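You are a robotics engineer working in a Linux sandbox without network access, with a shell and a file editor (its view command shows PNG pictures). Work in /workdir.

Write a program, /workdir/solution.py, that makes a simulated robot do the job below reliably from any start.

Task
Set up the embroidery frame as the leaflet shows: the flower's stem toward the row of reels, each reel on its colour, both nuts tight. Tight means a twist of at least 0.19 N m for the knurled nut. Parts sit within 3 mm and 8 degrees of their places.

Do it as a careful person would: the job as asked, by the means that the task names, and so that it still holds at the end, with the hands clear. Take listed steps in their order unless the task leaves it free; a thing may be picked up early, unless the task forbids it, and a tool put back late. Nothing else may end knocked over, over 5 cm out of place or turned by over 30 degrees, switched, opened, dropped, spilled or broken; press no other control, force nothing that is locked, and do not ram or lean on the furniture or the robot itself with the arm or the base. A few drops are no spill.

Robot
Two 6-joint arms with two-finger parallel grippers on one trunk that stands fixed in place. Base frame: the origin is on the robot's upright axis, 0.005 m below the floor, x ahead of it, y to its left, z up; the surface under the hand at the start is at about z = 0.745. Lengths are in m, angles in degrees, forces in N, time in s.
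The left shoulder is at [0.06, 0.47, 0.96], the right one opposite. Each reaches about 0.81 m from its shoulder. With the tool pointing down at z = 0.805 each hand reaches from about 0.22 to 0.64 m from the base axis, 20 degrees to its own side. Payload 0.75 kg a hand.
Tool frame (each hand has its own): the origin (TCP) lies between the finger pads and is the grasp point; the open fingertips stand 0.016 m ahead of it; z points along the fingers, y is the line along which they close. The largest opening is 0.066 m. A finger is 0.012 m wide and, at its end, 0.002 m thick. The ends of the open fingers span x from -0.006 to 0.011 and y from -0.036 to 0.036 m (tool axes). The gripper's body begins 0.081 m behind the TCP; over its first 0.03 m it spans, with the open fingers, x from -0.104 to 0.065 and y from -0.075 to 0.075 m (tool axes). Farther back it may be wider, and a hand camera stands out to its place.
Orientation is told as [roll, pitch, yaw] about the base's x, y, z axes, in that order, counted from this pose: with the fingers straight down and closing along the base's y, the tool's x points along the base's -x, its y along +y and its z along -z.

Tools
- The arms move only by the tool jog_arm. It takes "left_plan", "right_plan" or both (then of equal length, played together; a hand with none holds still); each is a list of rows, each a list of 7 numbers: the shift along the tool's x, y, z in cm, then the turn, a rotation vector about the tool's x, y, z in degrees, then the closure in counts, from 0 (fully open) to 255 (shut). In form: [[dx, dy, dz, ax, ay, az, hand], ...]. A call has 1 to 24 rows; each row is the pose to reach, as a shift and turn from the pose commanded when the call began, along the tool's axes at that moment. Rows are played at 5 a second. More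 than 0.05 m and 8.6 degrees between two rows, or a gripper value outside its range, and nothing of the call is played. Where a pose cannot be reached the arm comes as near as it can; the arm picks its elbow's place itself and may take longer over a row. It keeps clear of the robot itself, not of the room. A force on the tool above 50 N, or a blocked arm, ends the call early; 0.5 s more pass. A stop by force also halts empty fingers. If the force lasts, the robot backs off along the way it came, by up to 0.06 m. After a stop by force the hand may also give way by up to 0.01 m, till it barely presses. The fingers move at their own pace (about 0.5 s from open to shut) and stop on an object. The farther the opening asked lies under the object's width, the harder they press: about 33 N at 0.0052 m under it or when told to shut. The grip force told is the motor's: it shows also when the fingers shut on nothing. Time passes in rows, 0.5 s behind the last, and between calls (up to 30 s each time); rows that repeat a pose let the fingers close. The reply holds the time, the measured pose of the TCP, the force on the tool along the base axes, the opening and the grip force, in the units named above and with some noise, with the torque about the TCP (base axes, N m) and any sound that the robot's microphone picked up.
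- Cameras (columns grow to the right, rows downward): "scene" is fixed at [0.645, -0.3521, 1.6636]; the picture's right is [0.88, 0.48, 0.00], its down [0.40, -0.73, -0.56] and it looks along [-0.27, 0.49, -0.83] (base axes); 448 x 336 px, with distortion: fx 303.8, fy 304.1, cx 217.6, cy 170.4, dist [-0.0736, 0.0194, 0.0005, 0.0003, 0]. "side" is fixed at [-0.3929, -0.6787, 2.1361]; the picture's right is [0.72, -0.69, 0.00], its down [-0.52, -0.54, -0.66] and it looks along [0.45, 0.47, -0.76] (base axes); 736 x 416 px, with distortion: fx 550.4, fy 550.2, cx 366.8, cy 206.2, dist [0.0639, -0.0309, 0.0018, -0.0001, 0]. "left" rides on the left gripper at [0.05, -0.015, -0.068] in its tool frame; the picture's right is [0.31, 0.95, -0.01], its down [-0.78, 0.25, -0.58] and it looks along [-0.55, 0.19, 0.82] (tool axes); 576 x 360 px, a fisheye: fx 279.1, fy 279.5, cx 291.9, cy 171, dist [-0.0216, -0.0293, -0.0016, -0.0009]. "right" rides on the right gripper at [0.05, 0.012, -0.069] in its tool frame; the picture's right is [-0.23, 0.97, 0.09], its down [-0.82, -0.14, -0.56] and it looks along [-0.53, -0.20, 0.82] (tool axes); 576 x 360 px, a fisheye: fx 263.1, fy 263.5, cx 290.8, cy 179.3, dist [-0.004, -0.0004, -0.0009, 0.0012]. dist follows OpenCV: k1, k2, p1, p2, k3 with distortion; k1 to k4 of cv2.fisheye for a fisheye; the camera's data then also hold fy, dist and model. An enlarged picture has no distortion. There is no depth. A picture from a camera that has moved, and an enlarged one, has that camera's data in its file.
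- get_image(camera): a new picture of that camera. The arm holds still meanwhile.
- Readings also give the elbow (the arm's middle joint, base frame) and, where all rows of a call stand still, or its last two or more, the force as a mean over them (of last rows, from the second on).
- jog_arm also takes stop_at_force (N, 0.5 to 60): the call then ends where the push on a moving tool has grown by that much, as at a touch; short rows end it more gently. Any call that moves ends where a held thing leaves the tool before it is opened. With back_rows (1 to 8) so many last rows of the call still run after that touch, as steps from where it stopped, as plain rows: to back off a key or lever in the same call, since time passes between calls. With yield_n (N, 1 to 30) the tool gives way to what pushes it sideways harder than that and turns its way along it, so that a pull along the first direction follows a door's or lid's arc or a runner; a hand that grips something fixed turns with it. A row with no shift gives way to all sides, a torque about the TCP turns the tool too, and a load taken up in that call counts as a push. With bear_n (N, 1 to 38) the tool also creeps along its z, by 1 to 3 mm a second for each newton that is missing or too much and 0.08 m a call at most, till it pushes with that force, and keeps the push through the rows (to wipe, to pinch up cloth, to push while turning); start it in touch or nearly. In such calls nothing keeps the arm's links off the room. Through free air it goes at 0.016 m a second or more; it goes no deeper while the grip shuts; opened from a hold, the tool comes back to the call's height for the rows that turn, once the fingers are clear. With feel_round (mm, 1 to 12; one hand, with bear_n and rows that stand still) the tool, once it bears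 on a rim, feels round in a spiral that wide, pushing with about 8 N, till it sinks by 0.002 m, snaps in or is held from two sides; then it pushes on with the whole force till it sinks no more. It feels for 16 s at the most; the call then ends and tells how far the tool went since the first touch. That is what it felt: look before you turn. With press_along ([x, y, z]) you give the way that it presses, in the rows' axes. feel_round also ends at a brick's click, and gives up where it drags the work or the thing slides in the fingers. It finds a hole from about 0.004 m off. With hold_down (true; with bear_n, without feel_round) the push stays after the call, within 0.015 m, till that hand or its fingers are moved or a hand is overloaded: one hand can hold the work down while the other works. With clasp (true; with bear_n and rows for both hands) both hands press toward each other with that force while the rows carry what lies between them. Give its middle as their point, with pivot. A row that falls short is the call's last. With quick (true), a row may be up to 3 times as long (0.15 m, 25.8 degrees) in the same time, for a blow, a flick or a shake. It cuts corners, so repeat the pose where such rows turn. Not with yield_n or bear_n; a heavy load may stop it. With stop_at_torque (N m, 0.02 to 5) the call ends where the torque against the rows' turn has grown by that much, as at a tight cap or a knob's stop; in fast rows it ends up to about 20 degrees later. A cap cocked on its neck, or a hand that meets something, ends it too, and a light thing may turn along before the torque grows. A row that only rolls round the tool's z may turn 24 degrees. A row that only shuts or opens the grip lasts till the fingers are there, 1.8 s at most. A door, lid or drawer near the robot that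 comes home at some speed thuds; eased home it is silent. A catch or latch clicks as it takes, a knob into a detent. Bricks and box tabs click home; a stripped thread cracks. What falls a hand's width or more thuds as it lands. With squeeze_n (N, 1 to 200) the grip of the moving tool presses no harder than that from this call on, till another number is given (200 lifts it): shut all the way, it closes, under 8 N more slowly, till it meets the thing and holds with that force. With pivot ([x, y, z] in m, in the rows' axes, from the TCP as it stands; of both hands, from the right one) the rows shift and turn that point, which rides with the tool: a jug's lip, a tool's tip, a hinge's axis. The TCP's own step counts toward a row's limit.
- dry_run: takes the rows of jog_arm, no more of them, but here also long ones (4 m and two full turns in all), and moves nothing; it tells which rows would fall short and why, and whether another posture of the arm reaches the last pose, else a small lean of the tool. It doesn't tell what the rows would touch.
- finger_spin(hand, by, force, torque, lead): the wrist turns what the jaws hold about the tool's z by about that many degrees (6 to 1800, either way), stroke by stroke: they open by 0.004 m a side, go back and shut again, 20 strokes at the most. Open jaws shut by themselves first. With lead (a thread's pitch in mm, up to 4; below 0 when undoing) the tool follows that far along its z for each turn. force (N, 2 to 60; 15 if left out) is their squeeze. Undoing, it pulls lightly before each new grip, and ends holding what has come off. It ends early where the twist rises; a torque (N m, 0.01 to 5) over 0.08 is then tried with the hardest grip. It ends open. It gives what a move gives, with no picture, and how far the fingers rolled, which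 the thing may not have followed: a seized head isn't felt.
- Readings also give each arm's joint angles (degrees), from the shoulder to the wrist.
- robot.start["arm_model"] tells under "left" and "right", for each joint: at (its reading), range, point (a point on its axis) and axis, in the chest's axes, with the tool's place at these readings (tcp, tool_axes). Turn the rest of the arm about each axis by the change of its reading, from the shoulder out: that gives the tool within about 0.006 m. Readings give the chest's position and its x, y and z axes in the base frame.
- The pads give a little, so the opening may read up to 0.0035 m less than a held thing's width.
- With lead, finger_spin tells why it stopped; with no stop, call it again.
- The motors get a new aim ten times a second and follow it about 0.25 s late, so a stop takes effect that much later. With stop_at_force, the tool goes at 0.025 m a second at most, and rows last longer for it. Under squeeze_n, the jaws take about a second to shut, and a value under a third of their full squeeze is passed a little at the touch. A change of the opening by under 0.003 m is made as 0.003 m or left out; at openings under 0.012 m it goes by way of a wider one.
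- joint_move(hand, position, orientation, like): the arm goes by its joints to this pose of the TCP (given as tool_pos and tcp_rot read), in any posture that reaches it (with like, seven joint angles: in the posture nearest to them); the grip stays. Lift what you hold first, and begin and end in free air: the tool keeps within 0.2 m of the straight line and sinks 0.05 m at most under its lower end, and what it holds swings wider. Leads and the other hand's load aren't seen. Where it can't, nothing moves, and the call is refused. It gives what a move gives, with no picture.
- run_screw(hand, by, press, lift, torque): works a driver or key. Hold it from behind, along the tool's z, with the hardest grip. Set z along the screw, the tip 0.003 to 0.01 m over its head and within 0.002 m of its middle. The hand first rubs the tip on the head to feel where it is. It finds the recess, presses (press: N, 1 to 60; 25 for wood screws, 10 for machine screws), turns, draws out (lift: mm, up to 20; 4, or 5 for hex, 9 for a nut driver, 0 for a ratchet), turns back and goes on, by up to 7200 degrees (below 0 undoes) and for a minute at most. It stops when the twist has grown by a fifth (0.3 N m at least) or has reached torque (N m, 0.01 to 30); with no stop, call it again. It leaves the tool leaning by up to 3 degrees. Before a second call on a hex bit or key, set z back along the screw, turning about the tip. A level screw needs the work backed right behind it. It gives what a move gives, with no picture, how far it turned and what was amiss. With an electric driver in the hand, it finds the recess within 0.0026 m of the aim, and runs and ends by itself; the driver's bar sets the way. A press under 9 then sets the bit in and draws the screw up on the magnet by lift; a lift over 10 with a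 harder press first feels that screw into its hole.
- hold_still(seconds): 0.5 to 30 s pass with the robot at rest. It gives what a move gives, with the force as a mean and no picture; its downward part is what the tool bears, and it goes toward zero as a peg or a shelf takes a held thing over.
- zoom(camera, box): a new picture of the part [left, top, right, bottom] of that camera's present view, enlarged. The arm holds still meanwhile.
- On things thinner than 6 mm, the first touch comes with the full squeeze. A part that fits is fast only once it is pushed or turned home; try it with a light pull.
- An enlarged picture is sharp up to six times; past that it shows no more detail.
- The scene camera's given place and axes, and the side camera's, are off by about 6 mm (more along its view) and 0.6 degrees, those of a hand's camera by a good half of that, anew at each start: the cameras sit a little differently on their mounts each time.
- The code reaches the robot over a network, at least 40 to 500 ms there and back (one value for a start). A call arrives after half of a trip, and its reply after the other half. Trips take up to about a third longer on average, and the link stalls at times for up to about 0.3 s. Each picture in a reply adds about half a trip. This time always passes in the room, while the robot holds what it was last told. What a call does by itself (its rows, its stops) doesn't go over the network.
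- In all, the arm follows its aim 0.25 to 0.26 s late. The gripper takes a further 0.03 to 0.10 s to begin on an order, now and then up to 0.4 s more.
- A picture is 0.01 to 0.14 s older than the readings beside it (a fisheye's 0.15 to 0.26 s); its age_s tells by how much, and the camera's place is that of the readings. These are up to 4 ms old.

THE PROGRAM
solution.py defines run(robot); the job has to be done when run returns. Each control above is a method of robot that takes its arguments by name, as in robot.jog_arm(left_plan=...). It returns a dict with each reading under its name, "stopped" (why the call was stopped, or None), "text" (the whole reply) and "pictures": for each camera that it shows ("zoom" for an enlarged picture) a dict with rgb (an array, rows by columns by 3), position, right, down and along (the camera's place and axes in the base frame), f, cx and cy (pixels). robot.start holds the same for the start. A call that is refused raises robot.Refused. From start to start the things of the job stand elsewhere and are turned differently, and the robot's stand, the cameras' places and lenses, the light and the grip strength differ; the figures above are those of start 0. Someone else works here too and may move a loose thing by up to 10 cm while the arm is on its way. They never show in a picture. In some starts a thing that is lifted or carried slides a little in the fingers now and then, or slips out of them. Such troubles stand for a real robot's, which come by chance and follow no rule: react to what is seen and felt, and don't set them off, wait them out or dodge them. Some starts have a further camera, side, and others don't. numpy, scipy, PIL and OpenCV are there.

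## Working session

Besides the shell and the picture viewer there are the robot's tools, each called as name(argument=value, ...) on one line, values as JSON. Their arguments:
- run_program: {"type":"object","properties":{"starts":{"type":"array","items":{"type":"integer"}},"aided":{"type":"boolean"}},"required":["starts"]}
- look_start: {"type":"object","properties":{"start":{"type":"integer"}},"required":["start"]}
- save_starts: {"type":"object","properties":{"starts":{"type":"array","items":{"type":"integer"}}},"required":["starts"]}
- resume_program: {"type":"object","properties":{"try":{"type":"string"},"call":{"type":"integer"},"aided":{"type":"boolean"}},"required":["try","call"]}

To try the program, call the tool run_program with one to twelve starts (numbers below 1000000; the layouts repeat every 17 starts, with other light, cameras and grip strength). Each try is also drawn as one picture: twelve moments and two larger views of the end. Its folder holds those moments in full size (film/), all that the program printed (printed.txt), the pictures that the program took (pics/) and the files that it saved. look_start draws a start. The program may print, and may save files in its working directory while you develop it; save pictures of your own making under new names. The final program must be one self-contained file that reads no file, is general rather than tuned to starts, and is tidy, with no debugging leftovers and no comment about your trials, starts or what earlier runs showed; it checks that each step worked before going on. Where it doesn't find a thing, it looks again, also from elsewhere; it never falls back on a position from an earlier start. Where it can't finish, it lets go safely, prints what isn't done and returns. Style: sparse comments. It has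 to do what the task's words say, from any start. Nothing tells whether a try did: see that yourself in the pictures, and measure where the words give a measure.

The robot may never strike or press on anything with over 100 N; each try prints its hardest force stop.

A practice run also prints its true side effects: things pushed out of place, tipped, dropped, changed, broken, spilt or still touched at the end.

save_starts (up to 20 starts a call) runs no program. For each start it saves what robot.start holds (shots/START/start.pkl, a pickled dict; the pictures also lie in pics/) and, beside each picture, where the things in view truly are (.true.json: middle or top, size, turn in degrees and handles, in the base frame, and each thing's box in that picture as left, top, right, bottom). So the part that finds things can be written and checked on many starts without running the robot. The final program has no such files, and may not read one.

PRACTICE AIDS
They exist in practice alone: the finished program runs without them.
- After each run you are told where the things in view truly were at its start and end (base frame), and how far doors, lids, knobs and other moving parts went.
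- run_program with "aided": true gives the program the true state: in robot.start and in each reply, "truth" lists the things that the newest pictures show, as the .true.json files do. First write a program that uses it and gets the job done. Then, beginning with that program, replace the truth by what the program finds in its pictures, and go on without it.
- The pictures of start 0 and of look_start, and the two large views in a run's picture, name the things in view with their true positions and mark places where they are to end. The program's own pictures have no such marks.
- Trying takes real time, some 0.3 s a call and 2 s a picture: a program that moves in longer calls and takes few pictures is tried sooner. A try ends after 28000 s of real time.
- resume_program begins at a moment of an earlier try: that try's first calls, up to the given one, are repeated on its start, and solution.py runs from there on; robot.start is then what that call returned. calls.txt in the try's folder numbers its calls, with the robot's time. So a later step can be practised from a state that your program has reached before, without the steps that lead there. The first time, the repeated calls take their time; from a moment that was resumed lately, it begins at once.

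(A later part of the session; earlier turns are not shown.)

run_program(starts=[2,4,9,13,15,16,1,3,8,14], aided=true)

```text
start 2: the program ran to its end; ended at 595 s after 350 calls; force stops 0; side effects: none; picture: runs/020_start2/film.png
truly, at the start (base frame, m): hoop frame base middle [0.48, -0.008, 0.79], turned -108.0 degrees; frame post middle [0.293, -0.093, 0.76], turned 7.0 degrees; frame post middle [0.206, -0.373, 0.76], turned 160.0 degrees; hoop cradle middle [0.377, 0.298, 0.747], turned -96.0 degrees; hooped flower embroidery middle [0.461, -0.249, 0.745], turned -171.0 degrees; clamp ring middle [0.725, 0.225, 0.742], turned -38.0 degrees; pink floss reel middle [0.34, -0.237, 0.755], turned -144.0 degrees; green floss reel middle [0.254, -0.276, 0.755], turned 14.0 degrees; yellow floss reel middle [0.45, -0.446, 0.755], turned 149.0 degrees; pincushion middle [0.427, -0.391, 0.754], turned -172.0 degrees; knurled nut middle [0.364, -0.399, 0.744], turned -169.0 degrees; knurled nut middle [0.27, -0.36, 0.744], turned 40.0 degrees; embroidery frame leaflet middle [0.677, -0.216, 0.87], turned -100.0 degrees
truly, at the end (base frame, m): hoop frame base middle [0.481, -0.007, 0.79], turned -108.0 degrees; frame post middle [0.536, 0.063, 0.783], turned 19.0 degrees; frame post middle [0.483, -0.095, 0.783], turned 80.0 degrees; hoop cradle middle [0.51, -0.016, 0.815], turned 72.0 degrees; hooped flower embroidery middle [0.51, -0.015, 0.817], turned -110.0 degrees; clamp ring middle [0.51, -0.016, 0.829], turned -108.0 degrees; pink floss reel middle [0.444, 0.103, 0.777], turned -45.0 degrees; green floss reel middle [0.431, 0.064, 0.777], turned -76.0 degrees; yellow floss reel middle [0.418, 0.024, 0.777], turned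 -116.0 degrees; pincushion middle [0.396, -0.051, 0.776], turned -180.0 degrees; knurled nut middle [0.536, 0.063, 0.849], turned -81.0 degrees; knurled nut middle [0.27, -0.36, 0.744], turned 40.0 degrees; embroidery frame leaflet middle [0.677, -0.216, 0.87], turned -100.0 degrees; pencil cup middle [0.514, 0.514, 0.785], turned -66.0 degrees; bead box middle [0.483, 0.709, 0.746], turned 87.0 degrees
le "solution.py", line 1858, in <genexpr>
    Job.tighten=lambda self,step:(_ for _ in ()).throw(SystemError('end of test'))
SystemError: end of test

calls 350, real 567 s, cpu 46 s

start 4: the program ran to its end; ended at 713 s after 417 calls; force stops 0; side effects: none; picture: runs/020_start4/film.png
truly, at the start (base frame, m): hoop frame base middle [0.433, 0.048, 0.803], turned -79.0 degrees; frame post middle [0.56, -0.117, 0.768], turned -84.0 degrees; frame post middle [0.35, -0.311, 0.768], turned -62.0 degrees; hoop cradle middle [0.307, 0.343, 0.752], turned -105.0 degrees; hooped flower embroidery middle [0.611, 0.35, 0.749], turned 108.0 degrees; clamp ring middle [0.496, -0.264, 0.746], turned 124.0 degrees; yellow floss reel middle [0.304, -0.137, 0.761], turned 2.0 degrees; green floss reel middle [0.491, -0.126, 0.761], turned 28.0 degrees; pink floss reel middle [0.257, -0.218, 0.761], turned -65.0 degrees; pincushion middle [0.352, -0.174, 0.761], turned -43.0 degrees; knurled nut middle [0.362, -0.239, 0.749], turned -19.0 degrees; knurled nut middle [0.283, -0.33, 0.749], turned -133.0 degrees; embroidery frame leaflet middle [0.697, -0.055, 0.874], turned -88.0 degrees
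truly, at the end (base frame, m): hoop frame base middle [0.433, 0.048, 0.803], turned -79.0 degrees; frame post middle [0.487, -0.04, 0.794], turned -85.0 degrees; frame post middle [0.449, 0.15, 0.794], turned 9.0 degrees; hoop cradle middle [0.468, 0.055, 0.831], turned 101.0 degrees; hooped flower embroidery middle [0.468, 0.054, 0.833], turned -78.0 degrees; clamp ring middle [0.468, 0.055, 0.848], turned 101.0 degrees; yellow floss reel middle [0.332, 0.137, 0.787], turned -31.0 degrees; green floss reel middle [0.342, 0.091, 0.787], turned 39.0 degrees; pink floss reel middle [0.352, 0.043, 0.787], turned -144.0 degrees; pincushion middle [0.375, -0.045, 0.786], turned -32.0 degrees; knurled nut middle [0.362, -0.239, 0.749], turned -19.0 degrees; knurled nut middle [0.449, 0.15, 0.869], turned -166.0 degrees; embroidery frame leaflet middle [0.697, -0.055, 0.874], turned -88.0 degrees; grey thread cone middle [0.544, -0.516, 0.804], turned 150.0 degrees; blank card middle [0.426, -0.714, 0.754], turned -69.0 degrees
le "solution.py", line 1858, in <genexpr>
    Job.tighten=lambda self,step:(_ for _ in ()).throw(SystemError('end of test'))
SystemError: end of test

calls 417, real 652 s, cpu 32 s

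start 9: the program ran to its end; ended at 639 s after 378 calls; force stops 0; side effects: none; picture: runs/020_start9/film.png
truly, at the start (base frame, m): hoop frame base middle [0.379, 0.101, 0.794], turned -84.0 degrees; frame post middle [0.318, -0.097, 0.765], turned 16.0 degrees; frame post middle [0.357, -0.204, 0.765], turned -48.0 degrees; hoop cradle middle [0.265, 0.37, 0.751], turned -108.0 degrees; hooped flower embroidery middle [0.464, -0.101, 0.749], turned 17.0 degrees; clamp ring middle [0.503, 0.391, 0.746], turned 35.0 degrees; yellow floss reel middle [0.365, -0.143, 0.759], turned 95.0 degrees; green floss reel middle [0.501, 0.201, 0.759], turned -135.0 degrees; pink floss reel middle [0.547, -0.242, 0.759], turned -99.0 degrees; pincushion middle [0.385, -0.322, 0.758], turned 2.0 degrees; knurled nut middle [0.37, -0.267, 0.748], turned -90.0 degrees; knurled nut middle [0.524, -0.172, 0.748], turned 14.0 degrees; embroidery frame leaflet middle [0.676, 0.082, 0.874], turned -78.0 degrees
truly, at the end (base frame, m): hoop frame base middle [0.378, 0.101, 0.794], turned -84.0 degrees; frame post middle [0.399, 0.186, 0.787], turned 23.0 degrees; frame post middle [0.417, 0.022, 0.787], turned -88.0 degrees; hoop cradle middle [0.408, 0.104, 0.819], turned -83.0 degrees; hooped flower embroidery middle [0.408, 0.105, 0.821], turned -84.0 degrees; clamp ring middle [0.409, 0.103, 0.833], turned -84.0 degrees; yellow floss reel middle [0.298, 0.184, 0.781], turned 26.0 degrees; green floss reel middle [0.304, 0.143, 0.781], turned -145.0 degrees; pink floss reel middle [0.308, 0.102, 0.781], turned -46.0 degrees; pincushion middle [0.32, 0.025, 0.781], turned 9.0 degrees; knurled nut middle [0.37, -0.267, 0.748], turned -90.0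 degrees; knurled nut middle [0.399, 0.187, 0.853], turned -90.0 degrees; embroidery frame leaflet middle [0.676, 0.082, 0.874], turned -78.0 degrees; blank card middle [0.46, -0.585, 0.754], turned -47.0 degrees; pencil cup middle [0.628, -0.358, 0.789], turned -166.0 degrees
le "solution.py", line 1858, in <genexpr>
    Job.tighten=lambda self,step:(_ for _ in ()).throw(SystemError('end of test'))
SystemError: end of test

calls 378, real 638 s, cpu 49 s

start 13: the program ran to its end; ended at 652 s after 401 calls; force stops 0; side effects: none; picture: runs/020_start13/film.png
truly, at the start (base frame, m): hoop frame base middle [0.447, 0.178, 0.802], turned -97.0 degrees; frame post middle [0.284, -0.088, 0.77], turned -93.0 degrees; frame post middle [0.278, 0.121, 0.77], turned -174.0 degrees; hoop cradle middle [0.384, 0.432, 0.755], turned -66.0 degrees; hooped flower embroidery middle [0.49, -0.115, 0.753], turned -48.0 degrees; clamp ring middle [0.63, 0.424, 0.75], turned 165.0 degrees; yellow floss reel middle [0.26, -0.183, 0.764], turned -55.0 degrees; pink floss reel middle [0.51, -0.265, 0.764], turned 118.0 degrees; green floss reel middle [0.318, -0.039, 0.764], turned 47.0 degrees; pincushion middle [0.369, -0.126, 0.763], turned -174.0 degrees; knurled nut middle [0.286, 0.046, 0.753], turned 99.0 degrees; knurled nut middle [0.312, -0.182, 0.753], turned -85.0 degrees; embroidery frame leaflet middle [0.714, 0.028, 0.878], turned -95.0 degrees
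truly, at the end (base frame, m): hoop frame base middle [0.448, 0.178, 0.802], turned -97.0 degrees; frame post middle [0.469, 0.086, 0.794], turned -54.0 degrees; frame post middle [0.491, 0.263, 0.794], turned -136.0 degrees; hoop cradle middle [0.48, 0.175, 0.828], turned -97.0 degrees; hooped flower embroidery middle [0.48, 0.174, 0.83], turned -97.0 degrees; clamp ring middle [0.48, 0.174, 0.843], turned 83.0 degrees; yellow floss reel middle [0.386, 0.286, 0.788], turned 8.0 degrees; pink floss reel middle [0.381, 0.241, 0.788], turned 156.0 degrees; green floss reel middle [0.375, 0.197, 0.788], turned 55.0 degrees; pincushion middle [0.37, 0.113, 0.787], turned 165.0 degrees; knurled nut middle [0.491, 0.263, 0.861], turned -27.0 degrees; knurled nut middle [0.312, -0.182, 0.753], turned -85.0 degrees; embroidery frame leaflet middle [0.714, 0.028, 0.878], turned -95.0 degrees; blank card middle [0.36, -0.606, 0.758], turned -60.0 degrees
le "solution.py", line 1858, in <genexpr>
    Job.tighten=lambda self,step:(_ for _ in ()).throw(SystemError('end of test'))
SystemError: end of test

calls 401, real 634 s, cpu 54 s

start 15: the program ran to its end; ended at 620 s after 349 calls; force stops 0; side effects: none; picture: runs/020_start15/film.png
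truly, at the start (base frame, m): hoop frame base middle [0.415, 0.02, 0.79], turned 104.0 degrees; frame post middle [0.379, -0.378, 0.757], turned 65.0 degrees; frame post middle [0.322, -0.167, 0.757], turned -49.0 degrees; hoop cradle middle [0.266, 0.283, 0.742], turned -77.0 degrees; hooped flower embroidery middle [0.562, -0.221, 0.74], turned -37.0 degrees; clamp ring middle [0.513, 0.276, 0.736], turned 17.0 degrees; yellow floss reel middle [0.449, -0.377, 0.751], turned 85.0 degrees; pink floss reel middle [0.363, -0.246, 0.751], turned -118.0 degrees; green floss reel middle [0.421, -0.322, 0.751], turned -36.0 degrees; pincushion middle [0.542, 0.162, 0.75], turned 21.0 degrees; knurled nut middle [0.383, -0.16, 0.739], turned -107.0 degrees; knurled nut middle [0.528, -0.344, 0.739], turned -34.0 degrees
truly, at the end (base frame, m): hoop frame base middle [0.415, 0.02, 0.79], turned 104.0 degrees; frame post middle [0.36, 0.101, 0.782], turned -172.0 degrees; frame post middle [0.405, -0.079, 0.782], turned -1.0 degrees; hoop cradle middle [0.383, 0.011, 0.818], turned -76.0 degrees; hooped flower embroidery middle [0.383, 0.013, 0.82], turned 104.0 degrees; clamp ring middle [0.383, 0.011, 0.834], turned -76.0 degrees; yellow floss reel middle [0.516, -0.061, 0.776], turned 158.0 degrees; pink floss reel middle [0.504, -0.016, 0.776], turned -128.0 degrees; green floss reel middle [0.492, 0.029, 0.776], turned 74.0 degrees; pincushion middle [0.468, 0.113, 0.775], turned 21.0 degrees; knurled nut middle [0.405, -0.078, 0.855], turned 14.0 degrees; knurled nut middle [0.528, -0.344, 0.739], turned -34.0 degrees; embroidery frame leaflet middle [0.717, -0.017, 0.864], turned -78.0 degrees; chalk box middle [0.293, 0.751, 0.76], turned -68.0 degrees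; mailer leaflet middle [0.562, 0.735, 0.864], turned -78.0 degrees
le "solution.py", line 1858, in <genexpr>
    Job.tighten=lambda self,step:(_ for _ in ()).throw(SystemError('end of test'))
SystemError: end of test

calls 349, real 563 s, cpu 27 s

start 16: the program ran to its end; ended at 696 s after 422 calls; force stops 0; side effects: none; picture: runs/020_start16/film.png
truly, at the start (base frame, m): hoop frame base middle [0.398, 0.057, 0.799], turned -85.0 degrees; frame post middle [0.32, -0.203, 0.764], turned -74.0 degrees; frame post middle [0.259, -0.319, 0.764], turned -86.0 degrees; hoop cradle middle [0.279, 0.317, 0.748], turned -96.0 degrees; hooped flower embroidery middle [0.49, -0.2, 0.746], turned -53.0 degrees; clamp ring middle [0.502, 0.352, 0.743], turned 42.0 degrees; yellow floss reel middle [0.359, -0.177, 0.758], turned -51.0 degrees; pink floss reel middle [0.346, -0.242, 0.758], turned -92.0 degrees; green floss reel middle [0.232, -0.123, 0.758], turned 39.0 degrees; pincushion middle [0.396, -0.356, 0.757], turned -76.0 degrees; knurled nut middle [0.461, -0.393, 0.745], turned 170.0 degrees; knurled nut middle [0.464, -0.316, 0.745], turned 128.0 degrees; embroidery frame leaflet middle [0.663, -0.062, 0.87], turned -87.0 degrees
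truly, at the end (base frame, m): hoop frame base middle [0.398, 0.057, 0.799], turned -85.0 degrees; frame post middle [0.442, -0.036, 0.79], turned -116.0 degrees; frame post middle [0.424, 0.156, 0.79], turned 24.0 degrees; hoop cradle middle [0.433, 0.06, 0.827], turned 95.0 degrees; hooped flower embroidery middle [0.432, 0.06, 0.829], turned -84.0 degrees; clamp ring middle [0.433, 0.061, 0.844], turned -85.0 degrees; yellow floss reel middle [0.307, 0.157, 0.783], turned 103.0 degrees; pink floss reel middle [0.311, 0.109, 0.783], turned -133.0 degrees; green floss reel middle [0.316, 0.06, 0.783], turned -90.0 degrees; pincushion middle [0.33, -0.03, 0.782], turned -25.0 degrees; knurled nut middle [0.461, -0.393, 0.745], turned 170.0 degrees; knurled nut middle [0.463, -0.315, 0.745], turned 128.0 degrees; grey thread cone middle [0.466, 0.639, 0.799], turned 152.0 degrees; blank card middle [0.344, -0.705, 0.75], turned -70.0 degrees
Stopped: the right camera does not find the base.
Not done: nut, nut.
calls 422, real 626 s, cpu 42 s

start 1: the program ran to its end; ended at 730 s after 423 calls; force stops 0; side effects: none; picture: runs/020_start1/film.png
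truly, at the start (base frame, m): hoop frame base middle [0.494, 0.039, 0.806], turned -119.0 degrees; frame post middle [0.355, -0.245, 0.772], turned 156.0 degrees; frame post middle [0.255, -0.325, 0.772], turned -134.0 degrees; hoop cradle middle [0.51, 0.362, 0.756], turned -119.0 degrees; hooped flower embroidery middle [0.502, -0.223, 0.754], turned -71.0 degrees; clamp ring middle [0.731, 0.302, 0.751], turned 17.0 degrees; pink floss reel middle [0.34, -0.288, 0.765], turned 118.0 degrees; green floss reel middle [0.48, -0.384, 0.765], turned 94.0 degrees; yellow floss reel middle [0.298, -0.063, 0.765], turned -101.0 degrees; pincushion middle [0.385, -0.38, 0.765], turned 8.0 degrees; knurled nut middle [0.263, -0.22, 0.753], turned -66.0 degrees; knurled nut middle [0.34, -0.345, 0.753], turned 173.0 degrees; black thread cone middle [0.461, -0.56, 0.808], turned -163.0 degrees; blank card middle [0.231, -0.692, 0.758], turned -117.0 degrees; pattern card middle [0.481, -0.743, 0.758], turned -77.0 degrees
truly, at the end (base frame, m): hoop frame base middle [0.494, 0.039, 0.806], turned -119.0 degrees; frame post middle [0.571, 0.105, 0.797], turned -144.0 degrees; frame post middle [0.477, -0.061, 0.797], turned -14.0 degrees; hoop cradle middle [0.524, 0.022, 0.835], turned 61.0 degrees; hooped flower embroidery middle [0.523, 0.023, 0.837], turned -119.0 degrees; clamp ring middle [0.525, 0.022, 0.851], turned 61.0 degrees; pink floss reel middle [0.477, 0.171, 0.791], turned 149.0 degrees; green floss reel middle [0.454, 0.129, 0.791], turned 114.0 degrees; yellow floss reel middle [0.429, 0.087, 0.791], turned -111.0 degrees; pincushion middle [0.39, 0.007, 0.79], turned 83.0 degrees; knurled nut middle [0.263, -0.22, 0.753], turned -66.0 degrees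; knurled nut middle [0.571, 0.105, 0.873], turned -134.0 degrees; embroidery frame leaflet middle [0.742, -0.1, 0.878], turned -105.0 degrees; black thread cone middle [0.461, -0.56, 0.808], turned -163.0 degrees; blank card middle [0.231, -0.692, 0.758], turned -117.0 degrees
le "solution.py", line 1858, in <genexpr>
    Job.tighten=lambda self,step:(_ for _ in ()).throw(SystemError('end of test'))
SystemError: end of test

calls 423, real 683 s, cpu 45 s

start 3: the program ran to its end; ended at 686 s after 402 calls; force stops 0; side effects: none; picture: runs/020_start3/film.png
truly, at the start (base frame, m): hoop frame base middle [0.436, 0.093, 0.792], turned -82.0 degrees; frame post middle [0.454, -0.3, 0.759], turned -130.0 degrees; frame post middle [0.634, -0.281, 0.759], turned -114.0 degrees; hoop cradle middle [0.306, 0.342, 0.744], turned -66.0 degrees; hooped flower embroidery middle [0.57, -0.125, 0.741], turned -47.0 degrees; clamp ring middle [0.598, 0.41, 0.738], turned 45.0 degrees; pink floss reel middle [0.293, -0.002, 0.753], turned -71.0 degrees; green floss reel middle [0.517, -0.309, 0.753], turned 152.0 degrees; yellow floss reel middle [0.312, -0.061, 0.753], turned -66.0 degrees; pincushion middle [0.406, -0.086, 0.752], turned -154.0 degrees; knurled nut middle [0.416, -0.253, 0.741], turned -148.0 degrees; knurled nut middle [0.353, -0.282, 0.741], turned -55.0 degrees; embroidery frame leaflet middle [0.725, 0.024, 0.866], turned -81.0 degrees
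truly, at the end (base frame, m): hoop frame base middle [0.437, 0.093, 0.792], turned -82.0 degrees; frame post middle [0.456, 0.189, 0.783], turned -32.0 degrees; frame post middle [0.483, 0.006, 0.783], turned -61.0 degrees; hoop cradle middle [0.47, 0.097, 0.819], turned 98.0 degrees; hooped flower embroidery middle [0.469, 0.097, 0.821], turned -82.0 degrees; clamp ring middle [0.47, 0.097, 0.835], turned 98.0 degrees; pink floss reel middle [0.346, 0.183, 0.777], turned -16.0 degrees; green floss reel middle [0.352, 0.138, 0.777], turned -54.0 degrees; yellow floss reel middle [0.359, 0.092, 0.777], turned -92.0 degrees; pincushion middle [0.375, 0.007, 0.777], turned 169.0 degrees; knurled nut middle [0.416, -0.253, 0.741], turned -148.0 degrees; knurled nut middle [0.457, 0.189, 0.855], turned 178.0 degrees; embroidery frame leaflet middle [0.725, 0.024, 0.866], turned -81.0 degrees; grey thread cone middle [0.637, -0.394, 0.791], turned -31.0 degrees; blank card middle [0.502, -0.677, 0.746], turned -72.0 degrees
le "solution.py", line 1858, in <genexpr>
    Job.tighten=lambda self,step:(_ for _ in ()).throw(SystemError('end of test'))
SystemError: end of test

calls 402, real 620 s, cpu 34 s

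start 8: the program ran to its end; ended at 702 s after 410 calls; force stops 0; side effects: none; picture: runs/020_start8/film.png
truly, at the start (base frame, m): hoop frame base middle [0.463, 0.057, 0.808], turned -99.0 degrees; frame post middle [0.415, -0.317, 0.774], turned -176.0 degrees; frame post middle [0.388, -0.241, 0.774], turned 95.0 degrees; hoop cradle middle [0.4, 0.357, 0.758], turned -98.0 degrees; hooped flower embroidery middle [0.528, -0.195, 0.756], turned -105.0 degrees; clamp ring middle [0.592, 0.307, 0.753], turned -107.0 degrees; yellow floss reel middle [0.563, -0.357, 0.767], turned 157.0 degrees; green floss reel middle [0.288, -0.342, 0.767], turned 160.0 degrees; pink floss reel middle [0.406, -0.186, 0.767], turned 174.0 degrees; pincushion middle [0.393, -0.369, 0.767], turned 24.0 degrees; knurled nut middle [0.333, -0.174, 0.755], turned -129.0 degrees; knurled nut middle [0.351, -0.329, 0.755], turned 59.0 degrees; embroidery frame leaflet middle [0.739, -0.067, 0.88], turned -90.0 degrees
truly, at the end (base frame, m): hoop frame base middle [0.463, 0.057, 0.808], turned -99.0 degrees; frame post middle [0.512, 0.146, 0.799], turned -113.0 degrees; frame post middle [0.483, -0.042, 0.799], turned 71.0 degrees; hoop cradle middle [0.497, 0.051, 0.836], turned -99.0 degrees; hooped flower embroidery middle [0.498, 0.051, 0.838], turned -99.0 degrees; clamp ring middle [0.497, 0.051, 0.852], turned -99.0 degrees; yellow floss reel middle [0.401, 0.174, 0.793], turned -92.0 degrees; green floss reel middle [0.394, 0.126, 0.793], turned 61.0 degrees; pink floss reel middle [0.386, 0.08, 0.793], turned -93.0 degrees; pincushion middle [0.377, -0.009, 0.792], turned 15.0 degrees; knurled nut middle [0.512, 0.146, 0.874], turned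 151.0 degrees; knurled nut middle [0.351, -0.329, 0.755], turned 59.0 degrees; embroidery frame leaflet middle [0.739, -0.067, 0.88], turned -90.0 degrees; blank card middle [0.382, -0.673, 0.76], turned -89.0 degrees
le "solution.py", line 1858, in <genexpr>
    Job.tighten=lambda self,step:(_ for _ in ()).throw(SystemError('end of test'))
SystemError: end of test

calls 410, real 642 s, cpu 34 s

start 14: the program ran to its end; ended at 777 s after 380 calls; force stops 0; side effects: none; picture: runs/020_start14/film.png
truly, at the start (base frame, m): hoop frame base middle [0.405, 0.166, 0.805], turned -89.0 degrees; frame post middle [0.339, -0.16, 0.772], turned -85.0 degrees; frame post middle [0.248, -0.085, 0.772], turned -98.0 degrees; hoop cradle middle [0.262, 0.444, 0.756], turned -94.0 degrees; hooped flower embroidery middle [0.478, -0.103, 0.754], turned -63.0 degrees; clamp ring middle [0.58, 0.434, 0.751], turned 39.0 degrees; yellow floss reel middle [0.224, -0.008, 0.765], turned 143.0 degrees; green floss reel middle [0.43, -0.231, 0.765], turned -125.0 degrees; pink floss reel middle [0.24, 0.081, 0.765], turned -117.0 degrees; pincushion middle [0.351, -0.051, 0.765], turned -86.0 degrees; knurled nut middle [0.225, -0.24, 0.754], turned -134.0 degrees; knurled nut middle [0.335, -0.27, 0.754], turned -113.0 degrees; grey thread cone middle [0.387, 0.673, 0.804], turned -76.0 degrees; embroidery frame leaflet middle [0.653, 0.059, 0.878], turned -89.0 degrees
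truly, at the end (base frame, m): hoop frame base middle [0.406, 0.167, 0.805], turned -90.0 degrees; frame post middle [0.44, 0.26, 0.797], turned -115.0 degrees; frame post middle [0.44, 0.072, 0.797], turned -37.0 degrees; hoop cradle middle [0.44, 0.166, 0.833], turned -90.0 degrees; hooped flower embroidery middle [0.44, 0.166, 0.835], turned -89.0 degrees; clamp ring middle [0.44, 0.166, 0.849], turned -90.0 degrees; yellow floss reel middle [0.327, 0.27, 0.791], turned -112.0 degrees; green floss reel middle [0.327, 0.223, 0.791], turned -96.0 degrees; pink floss reel middle [0.328, 0.176, 0.791], turned 19.0 degrees; pincushion middle [0.333, 0.087, 0.79], turned -41.0 degrees; knurled nut middle [0.225, -0.24, 0.754], turned -134.0 degrees; knurled nut middle [0.439, 0.26, 0.87], turned 166.0 degrees; embroidery frame leaflet middle [0.653, 0.059, 0.878], turned -89.0 degrees; blank card middle [0.308, -0.603, 0.759], turned -102.0 degrees; grey thread cone middle [0.387, 0.673, 0.804], turned -76.0 degrees
le "solution.py", line 1858, in <genexpr>
    Job.tighten=lambda self,step:(_ for _ in ()).throw(SystemError('end of test'))
SystemError: end of test

calls 380, real 693 s, cpu 54 s
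```

```bash
cd /workdir && wc -l src/*.py && cat runs/020_start16/dbg.txt | tail -60 && cat runs/020_start16/printed.txt | tail -20
```

```text
  193 src/a_geom.py
  125 src/b_solids.py
   74 src/c_shapes.py
   77 src/d_track.py
  312 src/e_world.py
  185 src/f_find.py
  193 src/g_arm.py
  232 src/h_plan.py
  128 src/i_scout.py
  337 src/j_job.py
 1856 total
[371 594s]     moved right 2 miss [-0.6 -0.6 -0.4 -0.1  0.1  0. ] F [2.2, 1.0, 4.1]
[372 595s]     moved right 4 miss [-0.5 -0.4 -1.  -0.1  0.2  0. ] F [-8.2, -4.9, 5.1]
[373 597s]   grip right 0.0 -> 26.4 33.1
[374 598s]     moved right 6 miss [-0.   0.3 -0.4  0.   0.2  0.1] F [-1.0, -0.8, -6.5]
[375 598s]   see right  nut:0.30/71 righ:0.96/35 nut:0.69/46 | nut err [-1.8  0.   1.1] tilt 0.3/0 doubt 1.72
[375 598s] RETRIEVE nut False nut err [-1.8  0.   1.1] tilt 0.3/0
[375 598s] TROUBLE the nut is not in the fingers as it should be
[376 602s]     moved right 7 miss [-0.1  0.6 -0.9  0.2 -0.1  0.2] F [0.5, -0.8, -6.8]
[377 604s]     moved right 10 miss [-0.3 -1.9 -0.4 -0.3  0.1 -0. ] F [2.0, 1.2, 3.0]
[378 606s]     moved right 6 miss [-0.1  0.6  1.1  0.1  0.1  0.3] F [-9.0, -4.8, 6.3]
[379 607s]   grip right 38.4 -> 38.5 0.0
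[380 610s]     moved right 8 miss [ 0.2  0.9  1.3  0.3 -0.2  0.2] F [0.9, 0.8, -6.5]
[381 610s]   see right  nut:0.54/46 righ:0.98/46 nut:0.58/41
[381 610s] placed nut err [-1.4 -0.8  0.6] tilt 0.0/0 [ 0.4  0.2  0.  -0.  -0.  -0. ]
[381 610s] SURVEY
[382 612s]     moved right 6 miss [-0.8  1.3  0.1  0.2 -0.1  0.5] F [-0.6, -1.5, -7.6]
[383 616s]     moved right 16 miss [ 0.7  0.1  1.2  0.1  0.1 -0.1] F [9.1, 0.3, 4.3]
[384 617s]   grip right 66.0 -> 66.0 0.1
[385 617s]   anchor side True
[385 617s]   see side z base:0.74/231 crad:0.60/66 ring:0.66/160 hoop:0.53/47 cush:0.48/20 pink:0.72/17 gree:0.64/17 yell:0.67/20 post:0.76/8 post:0.75/6
[385 617s]   found leaflet 
[386 617s]   anchor scene False
[387 623s]     moved left 19 miss [ 0.3  1.1  0.7 -0.4 -0.1 -0.1] F [-5.0, 10.4, -6.4]
[388 623s]   anchor left False
[389 626s]     moved left 12 miss [ 0.4  0.   0.2  0.1  0.2 -0.3] F [0.3, 0.0, 4.8]
[390 626s]   anchor left False
[391 631s]     moved left 19 miss [ 0.4  0.1  0.7 -0.1 -0.1  0.1] F [-8.6, 13.1, -4.1]
[392 631s]   anchor left False
[393 635s]     moved left 14 miss [ 0.4  0.2 -0.5 -0.  -0.   0.4] F [6.4, -7.1, 3.3]
[394 635s]   anchor left False
[395 640s]     moved left 20 miss [ 0.4 -0.1  1.1 -0.3 -0.  -0.1] F [-5.2, 17.1, -8.0]
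[396 640s]   anchor left False
[397 643s]     moved left 11 miss [ 0.6  0.8 -1.1 -0.2  0.1 -0. ] F [6.4, -12.5, 2.8]
[398 643s]   anchor left False
[399 649s]     moved left 20 miss [-0.7 -0.  -1.2  0.3  0.2 -0.1] F [7.3, -5.8, 0.2]
[400 649s]   anchor left True
[400 649s]   see left  base:0.73/209 crad:0.58/56 ring:0.74/176 hoop:0.58/20 cush:0.30/16 pink:0.60/22 gree:0.55/18 yell:0.63/21 post:0.95/7 left:0.90/42
[401 653s]     moved left 11 miss [ 0.8  0.7  0.1  0.   0.1 -0.1] F [8.8, -5.5, 2.5]
[402 653s]   see left  base:0.73/91 crad:0.63/62 ring:0.74/150 hoop:0.58/31 yell:0.88/5 post:0.78/9 left:0.96/42
[403 657s]     moved left 12 miss [ 1.7 -0.2  0.9 -0.1 -0.4 -0. ] F [-14.6, 3.6, -5.4]
[404 657s]   see left  base:0.80/39 crad:0.71/27 ring:0.79/45 hoop:0.27/11 post:0.78/4 left:0.96/42
[405 657s]   anchor scene False
[407 664s]     moved left 24 miss [ 0.6 -1.1 -0.   0.1  0.  -0.2] F [8.7, 1.1, 5.0]
[408 669s]     moved right 21 miss [ 0.7 -0.7 -1.  -0.3  0.  -0. ] F [-3.6, -7.7, -2.1]
[409 669s]   anchor right False
[410 673s]     moved right 12 miss [-0.2  0.7 -1.4  0.   0.   0.2] F [-3.8, -15.6, -3.4]
[411 673s]   anchor right False
[412 678s]     moved right 20 miss [-1.7 -0.2 -5.3 -0.5  0.2  0.1] F [-3.9, -5.0, 0.9]
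[413 678s]   anchor right False
[414 681s]     moved right 9 miss [-0.1 -0.2  1.8  0.2 -0.2 -0. ] F [6.0, 10.0, 3.9]
[415 681s]   anchor right False
[416 684s]     moved right 14 miss [ 0.6  0.5 -1.2  0.3  0.   0.2] F [-5.4, -17.8, -8.5]
[417 684s]   anchor right False
[418 686s]     moved right 4 miss [-0.5  0.3  1.1  0.3 -0.2 -0.1] F [7.1, 18.2, 4.8]
[419 686s]   anchor right False
[420 691s]     moved right 19 miss [-1.1 -1.2  0.1 -0.2  0.3 -0. ] F [5.2, 6.7, -0.9]
[421 691s]   anchor right False
[421 691s] TROUBLE the right camera does not find the base
[422 696s]     moved right 19 miss [ 1.   0.   1.7 -0.1 -0.3  0.2] F [8.7, 0.6, 5.0]
[422 696s] === MARK end
Stopped: the right camera does not find the base.
Not done: nut, nut.
calls 422, real 626 s, cpu 42 s
```

```bash
cd /workdir && cat src/a_geom.py src/b_solids.py src/c_shapes.py
```

```text
"""Assembles the embroidery frame: reels, pincushion, posts, cradle, hoop, clamp ring, nuts.

Solid models of the parts and fingers are fitted to the edges in every picture. One Kalman
filter holds the parts' poses together with the errors of the arms and cameras.
"""
import collections
import contextlib
import functools
import itertools

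import cv2
import numpy as np
from scipy.spatial.transform import Rotation

DEG = np.pi / 180
MM = 1e-3
HANDS = ('left', 'right')
UP = np.array([0., 0., 1.])
DOWN = np.diag([-1., 1., -1.])


# ---------------------------------------------------------------- geometry

def rot_z(a):
    c, s = np.cos(a), np.sin(a)
    return np.array([[c, -s, 0], [s, c, 0], [0, 0, 1.]])


def rot_y(a):
    c, s = np.cos(a), np.sin(a)
    return np.array([[c, 0, s], [0, 1., 0], [-s, 0, c]])


def rot(vector):
    return cv2.Rodrigues(np.array(vector, float))[0]


def rotvec(R):
    return Rotation.from_matrix(R).as_rotvec()


def pose(p=(0, 0, 0), R=None):
    T = np.eye(4)
    T[:3, 3] = p
    if R is not None:
        T[:3, :3] = R
    return T


def twist(v):
    return pose(v[:3], rot(v[3:]))


def inverse(T):
    return pose(-T[:3, :3].T @ T[:3, 3], T[:3, :3].T)


def apply(T, points):
    return np.asarray(points, float) @ T[:3, :3].T + T[:3, 3]


def raised(T, height):
    return pose(UP * height) @ T


def turned(T, point, angle):
    """A pose turned about the upright through a point."""
    return pose(point, rot_z(angle)) @ pose(-point) @ T


def heading(T):
    return np.arctan2(T[1, 0], T[0, 0])


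def lean(T):
    return np.arccos(np.clip(T[2, 2], -1, 1))


def wrap(a, period=2 * np.pi):
    return (a + period / 2) % period - period / 2


def norm(v):
    return np.linalg.norm(v, axis=-1)


def unit(v):
    return v / (norm(v)[..., None] + 1e-12)


def lattice(low, high, step):
    return np.stack(np.meshgrid(*(np.arange(a, b, step) for a, b in zip(low, high))), -1).astype(float)


def circle(radius, count):
    a = np.arange(count) * 2 * np.pi / count
    return radius * np.c_[np.cos(a), np.sin(a)]


def level(points, z):
    return np.concatenate([points, np.full_like(points[..., :1], z)], -1)


# ---------------------------------------------------------------- kinematics

SHOULDER = {'left': np.array([.06, .47, .96]), 'right': np.array([.06, -.47, .96])}
UPPER_ARM = np.array([.06, 0, .3])
FOREARM, HAND_LENGTH = .2997, .1998


def chain(hand, q):
    """Points on the six joint axes, the axes, and the tool's pose."""
    R0 = rot_z(q[0])
    R2 = R0 @ rot_y(q[1] + q[2])
    R3 = R2 @ rot_z(q[3])
    R5 = R3 @ rot_y(q[4]) @ rot_z(q[5])
    shoulder = SHOULDER[hand]
    elbow = shoulder + R0 @ rot_y(q[1]) @ UPPER_ARM
    wrist = elbow + R2[:, 2] * FOREARM
    return ((shoulder, shoulder, elbow, wrist, wrist, wrist),
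            (UP, R0[:, 1], R0[:, 1], R2[:, 2], R3[:, 1], R5[:, 2]),
            pose(wrist + R5[:, 2] * HAND_LENGTH, R5))


def forward(hand, q):
    return chain(hand, q)[2]


def joints_for(hand, T):
    """Elbow-up joint angles; a pose out of reach gives the stretched arm."""
    w = T[:3, 3] - T[:3, 2] * HAND_LENGTH - SHOULDER[hand]
    a, b, kink = np.hypot(*UPPER_ARM[::2]), FOREARM, np.arctan2(*UPPER_ARM[::2])
    bend = np.arccos(np.clip((w @ w - a * a - b * b) / (2 * a * b), -1, 1))
    q0 = np.arctan2(w[1], w[0])
    q1 = np.arctan2(np.hypot(w[0], w[1]), w[2]) - np.arctan2(b * np.sin(bend), a + b * np.cos(bend)) - kink
    q2 = bend + kink
    M = (rot_z(q0) @ rot_y(q1 + q2)).T @ T[:3, :3]
    return np.array([q0, q1, q2, np.arctan2(M[1, 2], M[0, 2]), np.arccos(np.clip(M[2, 2], -1, 1)),
                     np.arctan2(M[2, 1], -M[2, 0])])


# ---------------------------------------------------------------- pictures

class Shot:
    def __init__(self, camera, data):
        self.camera = camera
        self.rgb = np.ascontiguousarray(data['rgb'])
        self.soft = cv2.GaussianBlur(self.rgb.astype(np.float32), (0, 0), .7)
        self.size = np.array(self.rgb.shape[1::-1])
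        self.focal = np.array([data['f'], data.get('fy', data['f'])], float)
        self.centre = np.array([data['cx'], data['cy']], float)
        self.model, self.dist = data.get('model'), data.get('dist')
        u, _, vt = np.linalg.svd(np.array([data['right'], data['down'], data['along']], float).T)
        self.told = pose(data['position'], u @ vt)

    def project(self, P):
        k = self.dist
        if self.model == 'fisheye':
            r = np.hypot(P[..., 0], P[..., 1]) + 1e-12
            t = np.arctan2(r, P[..., 2])
            t2 = np.minimum(t, 1.15) ** 2
            u = P[..., :2] * (t * (1 + t2 * (k[0] + t2 * (k[1] + t2 * (k[2] + t2 * k[3])))) / r)[..., None]
        else:
            u = P[..., :2] / np.maximum(P[..., 2:], 1e-3)
            if self.model:
                r2 = np.minimum((u * u).sum(-1, keepdims=True), 1.3)
                u = u * (1 + r2 * (k[0] + r2 * k[1]))
        return u * self.focal + self.centre

    def rays(self, pixels):
        u = (np.asarray(pixels, float) - self.centre) / self.focal
        seen = norm(u)[..., None] + 1e-12
        r, k = seen, self.dist
        if self.model:
            for _ in range(8):
                r2 = np.minimum(r * r, 1.3)
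                high = r2 * (k[2] + r2 * k[3]) if self.model == 'fisheye' else 0
                r = seen / (1 + r2 * (k[0] + r2 * (k[1] + high)))
        t = r if self.model == 'fisheye' else np.arctan(r)
        return np.concatenate([u / seen * np.sin(t), np.cos(t)], -1)

    def shows(self, P, margin=3):
        u = self.project(P)
        inside = (u > margin).all(-1) & (u < self.size - 1 - margin).all(-1) & (P[..., 2] > 0)
        if self.model == 'fisheye':
            inside &= norm(u - self.size / 2) < self.size[0] / 2 - 12 - margin
        return inside

    def sample(self, pixels):
        return cv2.remap(self.soft, np.clip(pixels, -9, 3000).astype(np.float32), None, cv2.INTER_LINEAR,
                         borderMode=cv2.BORDER_REPLICATE)


# ---------------------------------------------------------------- solids

class Tube:
    """An upright cylinder, hollow if it has a bore. Sizes are given in mm."""

    def __init__(self, radius, z0, z1, top, side=None, bore=0, at=(0, 0), edges='tsb'):
        self.radius, self.bore, self.z0, self.z1 = radius * MM, bore * MM, z0 * MM, z1 * MM
        self.at, self.kinds = np.array(at) * MM, edges
        self.colours = np.array([np.multiply(top, .52) if side is None else side, top], float)
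        self.middle = np.append(self.at, (self.z0 + self.z1) / 2)
        self.reach = np.hypot(self.radius, (self.z1 - self.z0) / 2)

    def _crossings(self, eye, d, radius):
        o = eye[:2] - self.at
        a, b = (d[:, :2] ** 2).sum(1) + 1e-12, d[:, :2] @ o
        square = b * b - a * (o @ o - radius * radius)
        root = np.sqrt(np.abs(square)) * np.sign(square)
        return (-b - root) / a, (-b + root) / a

    def hit(self, eye, d):
        dz = np.where(np.abs(d[:, 2]) < 1e-9, 1e-9, d[:, 2])
        ta, tb = (self.z1 - eye[2]) / dz, (self.z0 - eye[2]) / dz
        lid = np.minimum(ta, tb)
        enter, leave = self._crossings(eye, d, self.radius)
        enter, leave = np.maximum(enter, lid), np.minimum(leave, np.maximum(ta, tb))
        if self.bore:
            near, far = self._crossings(eye, d, self.bore)
            enter = np.where((near < enter) & (enter < far), far, enter)
        return np.where((enter < leave) & (enter > 0), enter, np.inf), enter == lid

    def edges(self, eye, spacing):
        for radius in filter(None, (self.radius, self.bore)):
            for kind, z in (('t', self.z1), ('b', self.z0)):
                if kind in self.kinds:
                    a = np.linspace(0, 2 * np.pi, int(np.clip(2 * np.pi * radius / spacing, 10, 110)), endpoint=False)
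                    c, s = np.cos(a), np.sin(a)
                    yield np.c_[self.at + radius * np.c_[c, s], z + 0 * a], np.c_[-s, c, 0 * a]
        o = eye[:2] - self.at
        if 's' in self.kinds and norm(o) > 1.3 * self.radius:
            n = int(np.clip((self.z1 - self.z0) * norm(o) / norm(eye - self.middle) / spacing, 1, 30))
            z = self.z0 + (np.arange(n) + .5) / n * (self.z1 - self.z0)
            for sign in (-1, 1):
                a = np.arctan2(o[1], o[0]) + sign * np.arccos(self.radius / norm(o))
                rim = self.at + self.radius * np.array([np.cos(a), np.sin(a)])
                yield np.c_[np.tile(rim, (n, 1)), z], np.tile(UP, (n, 1))

    def distance(self, P):
        r = norm(P[..., :2] - self.at)
        aside = np.maximum(r - self.radius, self.bore - r) if self.bore else r - self.radius
        return np.maximum(aside, np.maximum(P[..., 2] - self.z1, self.z0 - P[..., 2]))

    def skin(self, spacing):
        rim = self.at + circle(self.radius, int(2 * np.pi * self.radius / spacing) + 3)
        return np.vstack([level(rim, self.z0), level(rim, self.z1)])


class Dome(Tube):
    """The spheroid within a cylinder; its side colour is the sheen at its outline."""

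    def _rounded(self, eye):
        axes = np.array([self.radius, self.radius, (self.z1 - self.z0) / 2])
        return axes, (eye - self.middle) / axes

    def hit(self, eye, d):
        axes, o = self._rounded(eye)
        a, b = ((d / axes) ** 2).sum(1), d / axes @ o
        square = b * b - a * (o @ o - 1)
        return np.where((square > 0) & (b < 0), (-b - np.sqrt(np.abs(square))) / a, np.inf), square > .17 * a

    def edges(self, eye, spacing):
        axes, o = self._rounded(eye)
        across = np.linalg.svd(o[None])[2][1:]
        ring = circle(1, int(np.clip(2 * np.pi * self.radius / spacing, 10, 110)))
        yield (self.middle + (o / (o @ o) + ring @ across * np.sqrt(abs(1 - 1 / (o @ o)))) * axes,
               unit(ring[:, ::-1] * [-1, 1] @ across * axes))


class Block:
    """The solid between two rectangles (x0, x1, y0, y1, z), in mm."""
    FACES = ((4, 5, 6), (0, 1, 2), (0, 1, 5), (1, 2, 6), (2, 3, 7), (3, 0, 4))
    EDGES = {'t': ((4, 5), (5, 6), (6, 7), (7, 4)), 'b': ((0, 1), (1, 2), (2, 3), (3, 0)),
             's': ((0, 4), (1, 5), (2, 6), (3, 7))}

    def __init__(self, low, high, top, side=None, edges='tsb'):
        self.corners = np.array([(r[i], r[j], r[4]) for r in (low, high)
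                                 for i, j in ((0, 2), (1, 2), (1, 3), (0, 3))]) * MM
        self.kinds = edges
        self.colours = np.array([np.multiply(top, .52) if side is None else side, top], float)
        self.middle = self.corners.mean(0)
        self.reach = norm(self.corners - self.middle).max()
        a, b, c = self.corners[np.transpose(self.FACES)]
        normals = unit(np.cross(b - a, c - a) * 1e6)
        self.normals = normals * np.sign(((a - self.middle) * normals).sum(1))[:, None]
        self.offsets = (self.normals * a).sum(1)

    def hit(self, eye, d):
        slope = d @ self.normals.T + 1e-12
        t = (self.offsets - self.normals @ eye) / slope
        entries = np.where(slope < 0, t, -np.inf)
        enter, leave = entries.max(1), np.where(slope > 0, t, np.inf).min(1)
        return np.where((enter < leave) & (enter > 0), enter, np.inf), entries.argmax(1) == 0

    def edges(self, eye, spacing):
        for kind in self.kinds:
            for i, j in self.EDGES[kind]:
                a, b = self.corners[i], self.corners[j]
                n = int(np.clip(norm(b - a) / spacing, 1, 70))
                yield a + np.outer((np.arange(n) + .5) / n, b - a), np.tile(unit(b - a), (n, 1))

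    def distance(self, P):
        return (P @ self.normals.T - self.offsets).max(-1)

    def skin(self, spacing):
        points = self.corners[[[[0, 1], [3, 2]], [[4, 5], [7, 6]]], :]
        for _ in range(3):
            points = np.linspace(*points, int(norm(points[1] - points[0]).max() / spacing) + 2, axis=2)
        outer = np.ones(points.shape[:3], bool)
        outer[1:-1, 1:-1, 1:-1] = False
        return points[outer]


def box(x0, x1, y0, y1, z0, z1, colour, **more):
    return Block((x0, x1, y0, y1, z0), (x0, x1, y0, y1, z1), colour, **more)


# ---------------------------------------------------------------- the kit, in mm at its nominal size

MAT, WOOD, DARK, SHADED = (140, 125, 160), (213, 170, 125), (116, 82, 68), (60, 40, 34)
BRASS, STEEL, RED, WHITE = (235, 200, 90), (200, 193, 208), (178, 58, 64), (238, 228, 240)
HOLE, BLACK, PETAL = (38, 25, 20), (35, 35, 35), (228, 130, 168)
FLOSS = {'pink': (248, 150, 196), 'green': (75, 143, 100), 'yellow': (240, 193, 56)}

BOARD_TOP, PEG_TOP, THREAD_END, ROD_TOP, WELL_TOP = 24, 58, 103.7, 114.8, 31.5
RODS = ((-90, 32.7), (90, 32.7))
PEGS = ((-100, -75.4), (-55, -75.4), (-10, -75.4))
WELL, BLOOM = (75, -71.3), (0, 17)
HEIGHT = dict(base=BOARD_TOP, cushion=36.4, post=50, cradle=20.4, hoop=16, ring=10, nut=15,
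              **dict.fromkeys(FLOSS, 38))
RADIUS = dict(cushion=22, post=13, cradle=74, hoop=64, ring=74, nut=13, **dict.fromkeys(FLOSS, 12.2))
LEDGE, RIM = 4, 11
PITCH, LEAD_IN, THREAD = 1.25, 2.5, 12


def base_solids(colours=()):
    solids = [box(-129.7, 129.7, -107.1, 107.1, 3.5, 22.8, WOOD),
              Tube(27, BOARD_TOP, WELL_TOP - .3, BRASS, side=(125, 85, 30), bore=23, at=WELL)]
    for at in RODS:
        solids += [Tube(3.9, BOARD_TOP, THREAD_END, STEEL, side=(160, 120, 84), at=at, edges='s'),
                   Tube(3.9, THREAD_END, 113.2, STEEL, side=STEEL, at=at)]
    for at, colour in zip(PEGS, colours):
        solids += [spot(17.9, BOARD_TOP + .3, FLOSS[colour], at),
                   Tube(3, BOARD_TOP, PEG_TOP - 2, WOOD, side=(155, 113, 70), at=at, edges='s')]
    return solids


def spot(radius, z, colour=HOLE, at=(0, 0), edges='t'):
    return Tube(radius, z - .1, z + .05, colour, at=at, edges=edges)


def ears(start, height, colour):
    return [solid for side in (-1, 1) for solid in
            (box(side * start, side * 105.7, -13.9, 13.9, 0, height, colour), spot(4.4, height, at=(side * 90, 0)))]


def finger(side):
    return [Block((-14.3, 15.3, side * 3.65, side * 18.1, -20), (-1.6, 8.5, side * .17, side * 1.83, 15.7),
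                  BLACK, side=BLACK, edges='ts'),
            Block((-13, 22, side * 4.5, side * 21, -25), (-13, 15, side * 4, side * 18, -20),
                  BLACK, side=BLACK, edges=''),
            Block((-14, 30, side * 7, side * 38, -66), (-13, 25, side * 4, side * 26, -25),
                  BLACK, side=BLACK, edges='')]


SHAPES = {
    'base': base_solids(),
    'cushion': [Tube(21.8, 0, 20, SHADED, side=SHADED, edges='sb'), Dome(21.2, 5, 36, RED, side=(200, 140, 140))],
    'post': [Tube(13, 40, 50, DARK, edges='ts'), Tube(9.5, 14, 40, DARK, edges=''),
             Tube(13, 0, 14, SHADED, side=SHADED, edges='sb'), spot(4.5, 50)],
    'cradle': [Tube(74, 0, RIM, WOOD, bore=66), Tube(67, 0, LEDGE, WOOD, bore=56.9), *ears(70.4, 20.4, WOOD)],
    'hoop': [Tube(64, 0, 15.6, WOOD, bore=56.8), Tube(58, 0, 1.5, WHITE, edges=''),
             spot(20, 1.6, PETAL, BLOOM, ''), spot(6.1, 1.7, FLOSS['yellow'], BLOOM)],
    'ring': [Tube(74, 0, 10, DARK, bore=59), *ears(68, 10, DARK)],
    'nut': [Tube(12, 14, 15, STEEL, side=(90, 80, 90), edges='t'),
            Tube(12.8, 0, 14, (100, 90, 105), side=(100, 90, 105), edges=''), spot(4.4, 15, BLACK)],
    'leaflet': [Block((-210, 210, -96.5, -94, 4.5), (-210, 210, 52.8, 55, 266.6), WHITE, side=WHITE)],
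    **{name: [Tube(12.4, 35, 38, WOOD, edges='t'), Tube(11.9, 3, 35, colour, edges='s'),
              Tube(12.4, 0, 3, WOOD, edges='b'), spot(3.5, 38)] for name, colour in FLOSS.items()},
}
FINGERS = {side: finger(side) for side in (-1, 1)}
PLATFORM = [box(-300, 180, -600, 600, 770, 850, BLACK)]
WALL = [box(-900, 900, 100, 200, 0, 900, WHITE)]
BACK = [box(610, 900, -900, 900, 0, 270, WHITE)]
LINKS = ([box(-22, 22, -25, 25, 0, 270, BLACK), box(-25, 85, -50, 50, 260, 330, BLACK),
          box(-60, 60, -60, 60, -100, 50, BLACK)],
         [box(-22, 22, -35, 35, 0, 320, BLACK)],
         [box(-25, 35, -65, 65, -115, -72, BLACK), box(-104, -25, -28, 28, -135, -81, BLACK),
          box(-30, 30, -35, 35, -215, -115, BLACK), box(35, 68, -32, 32, -100, -66, BLACK)])
```

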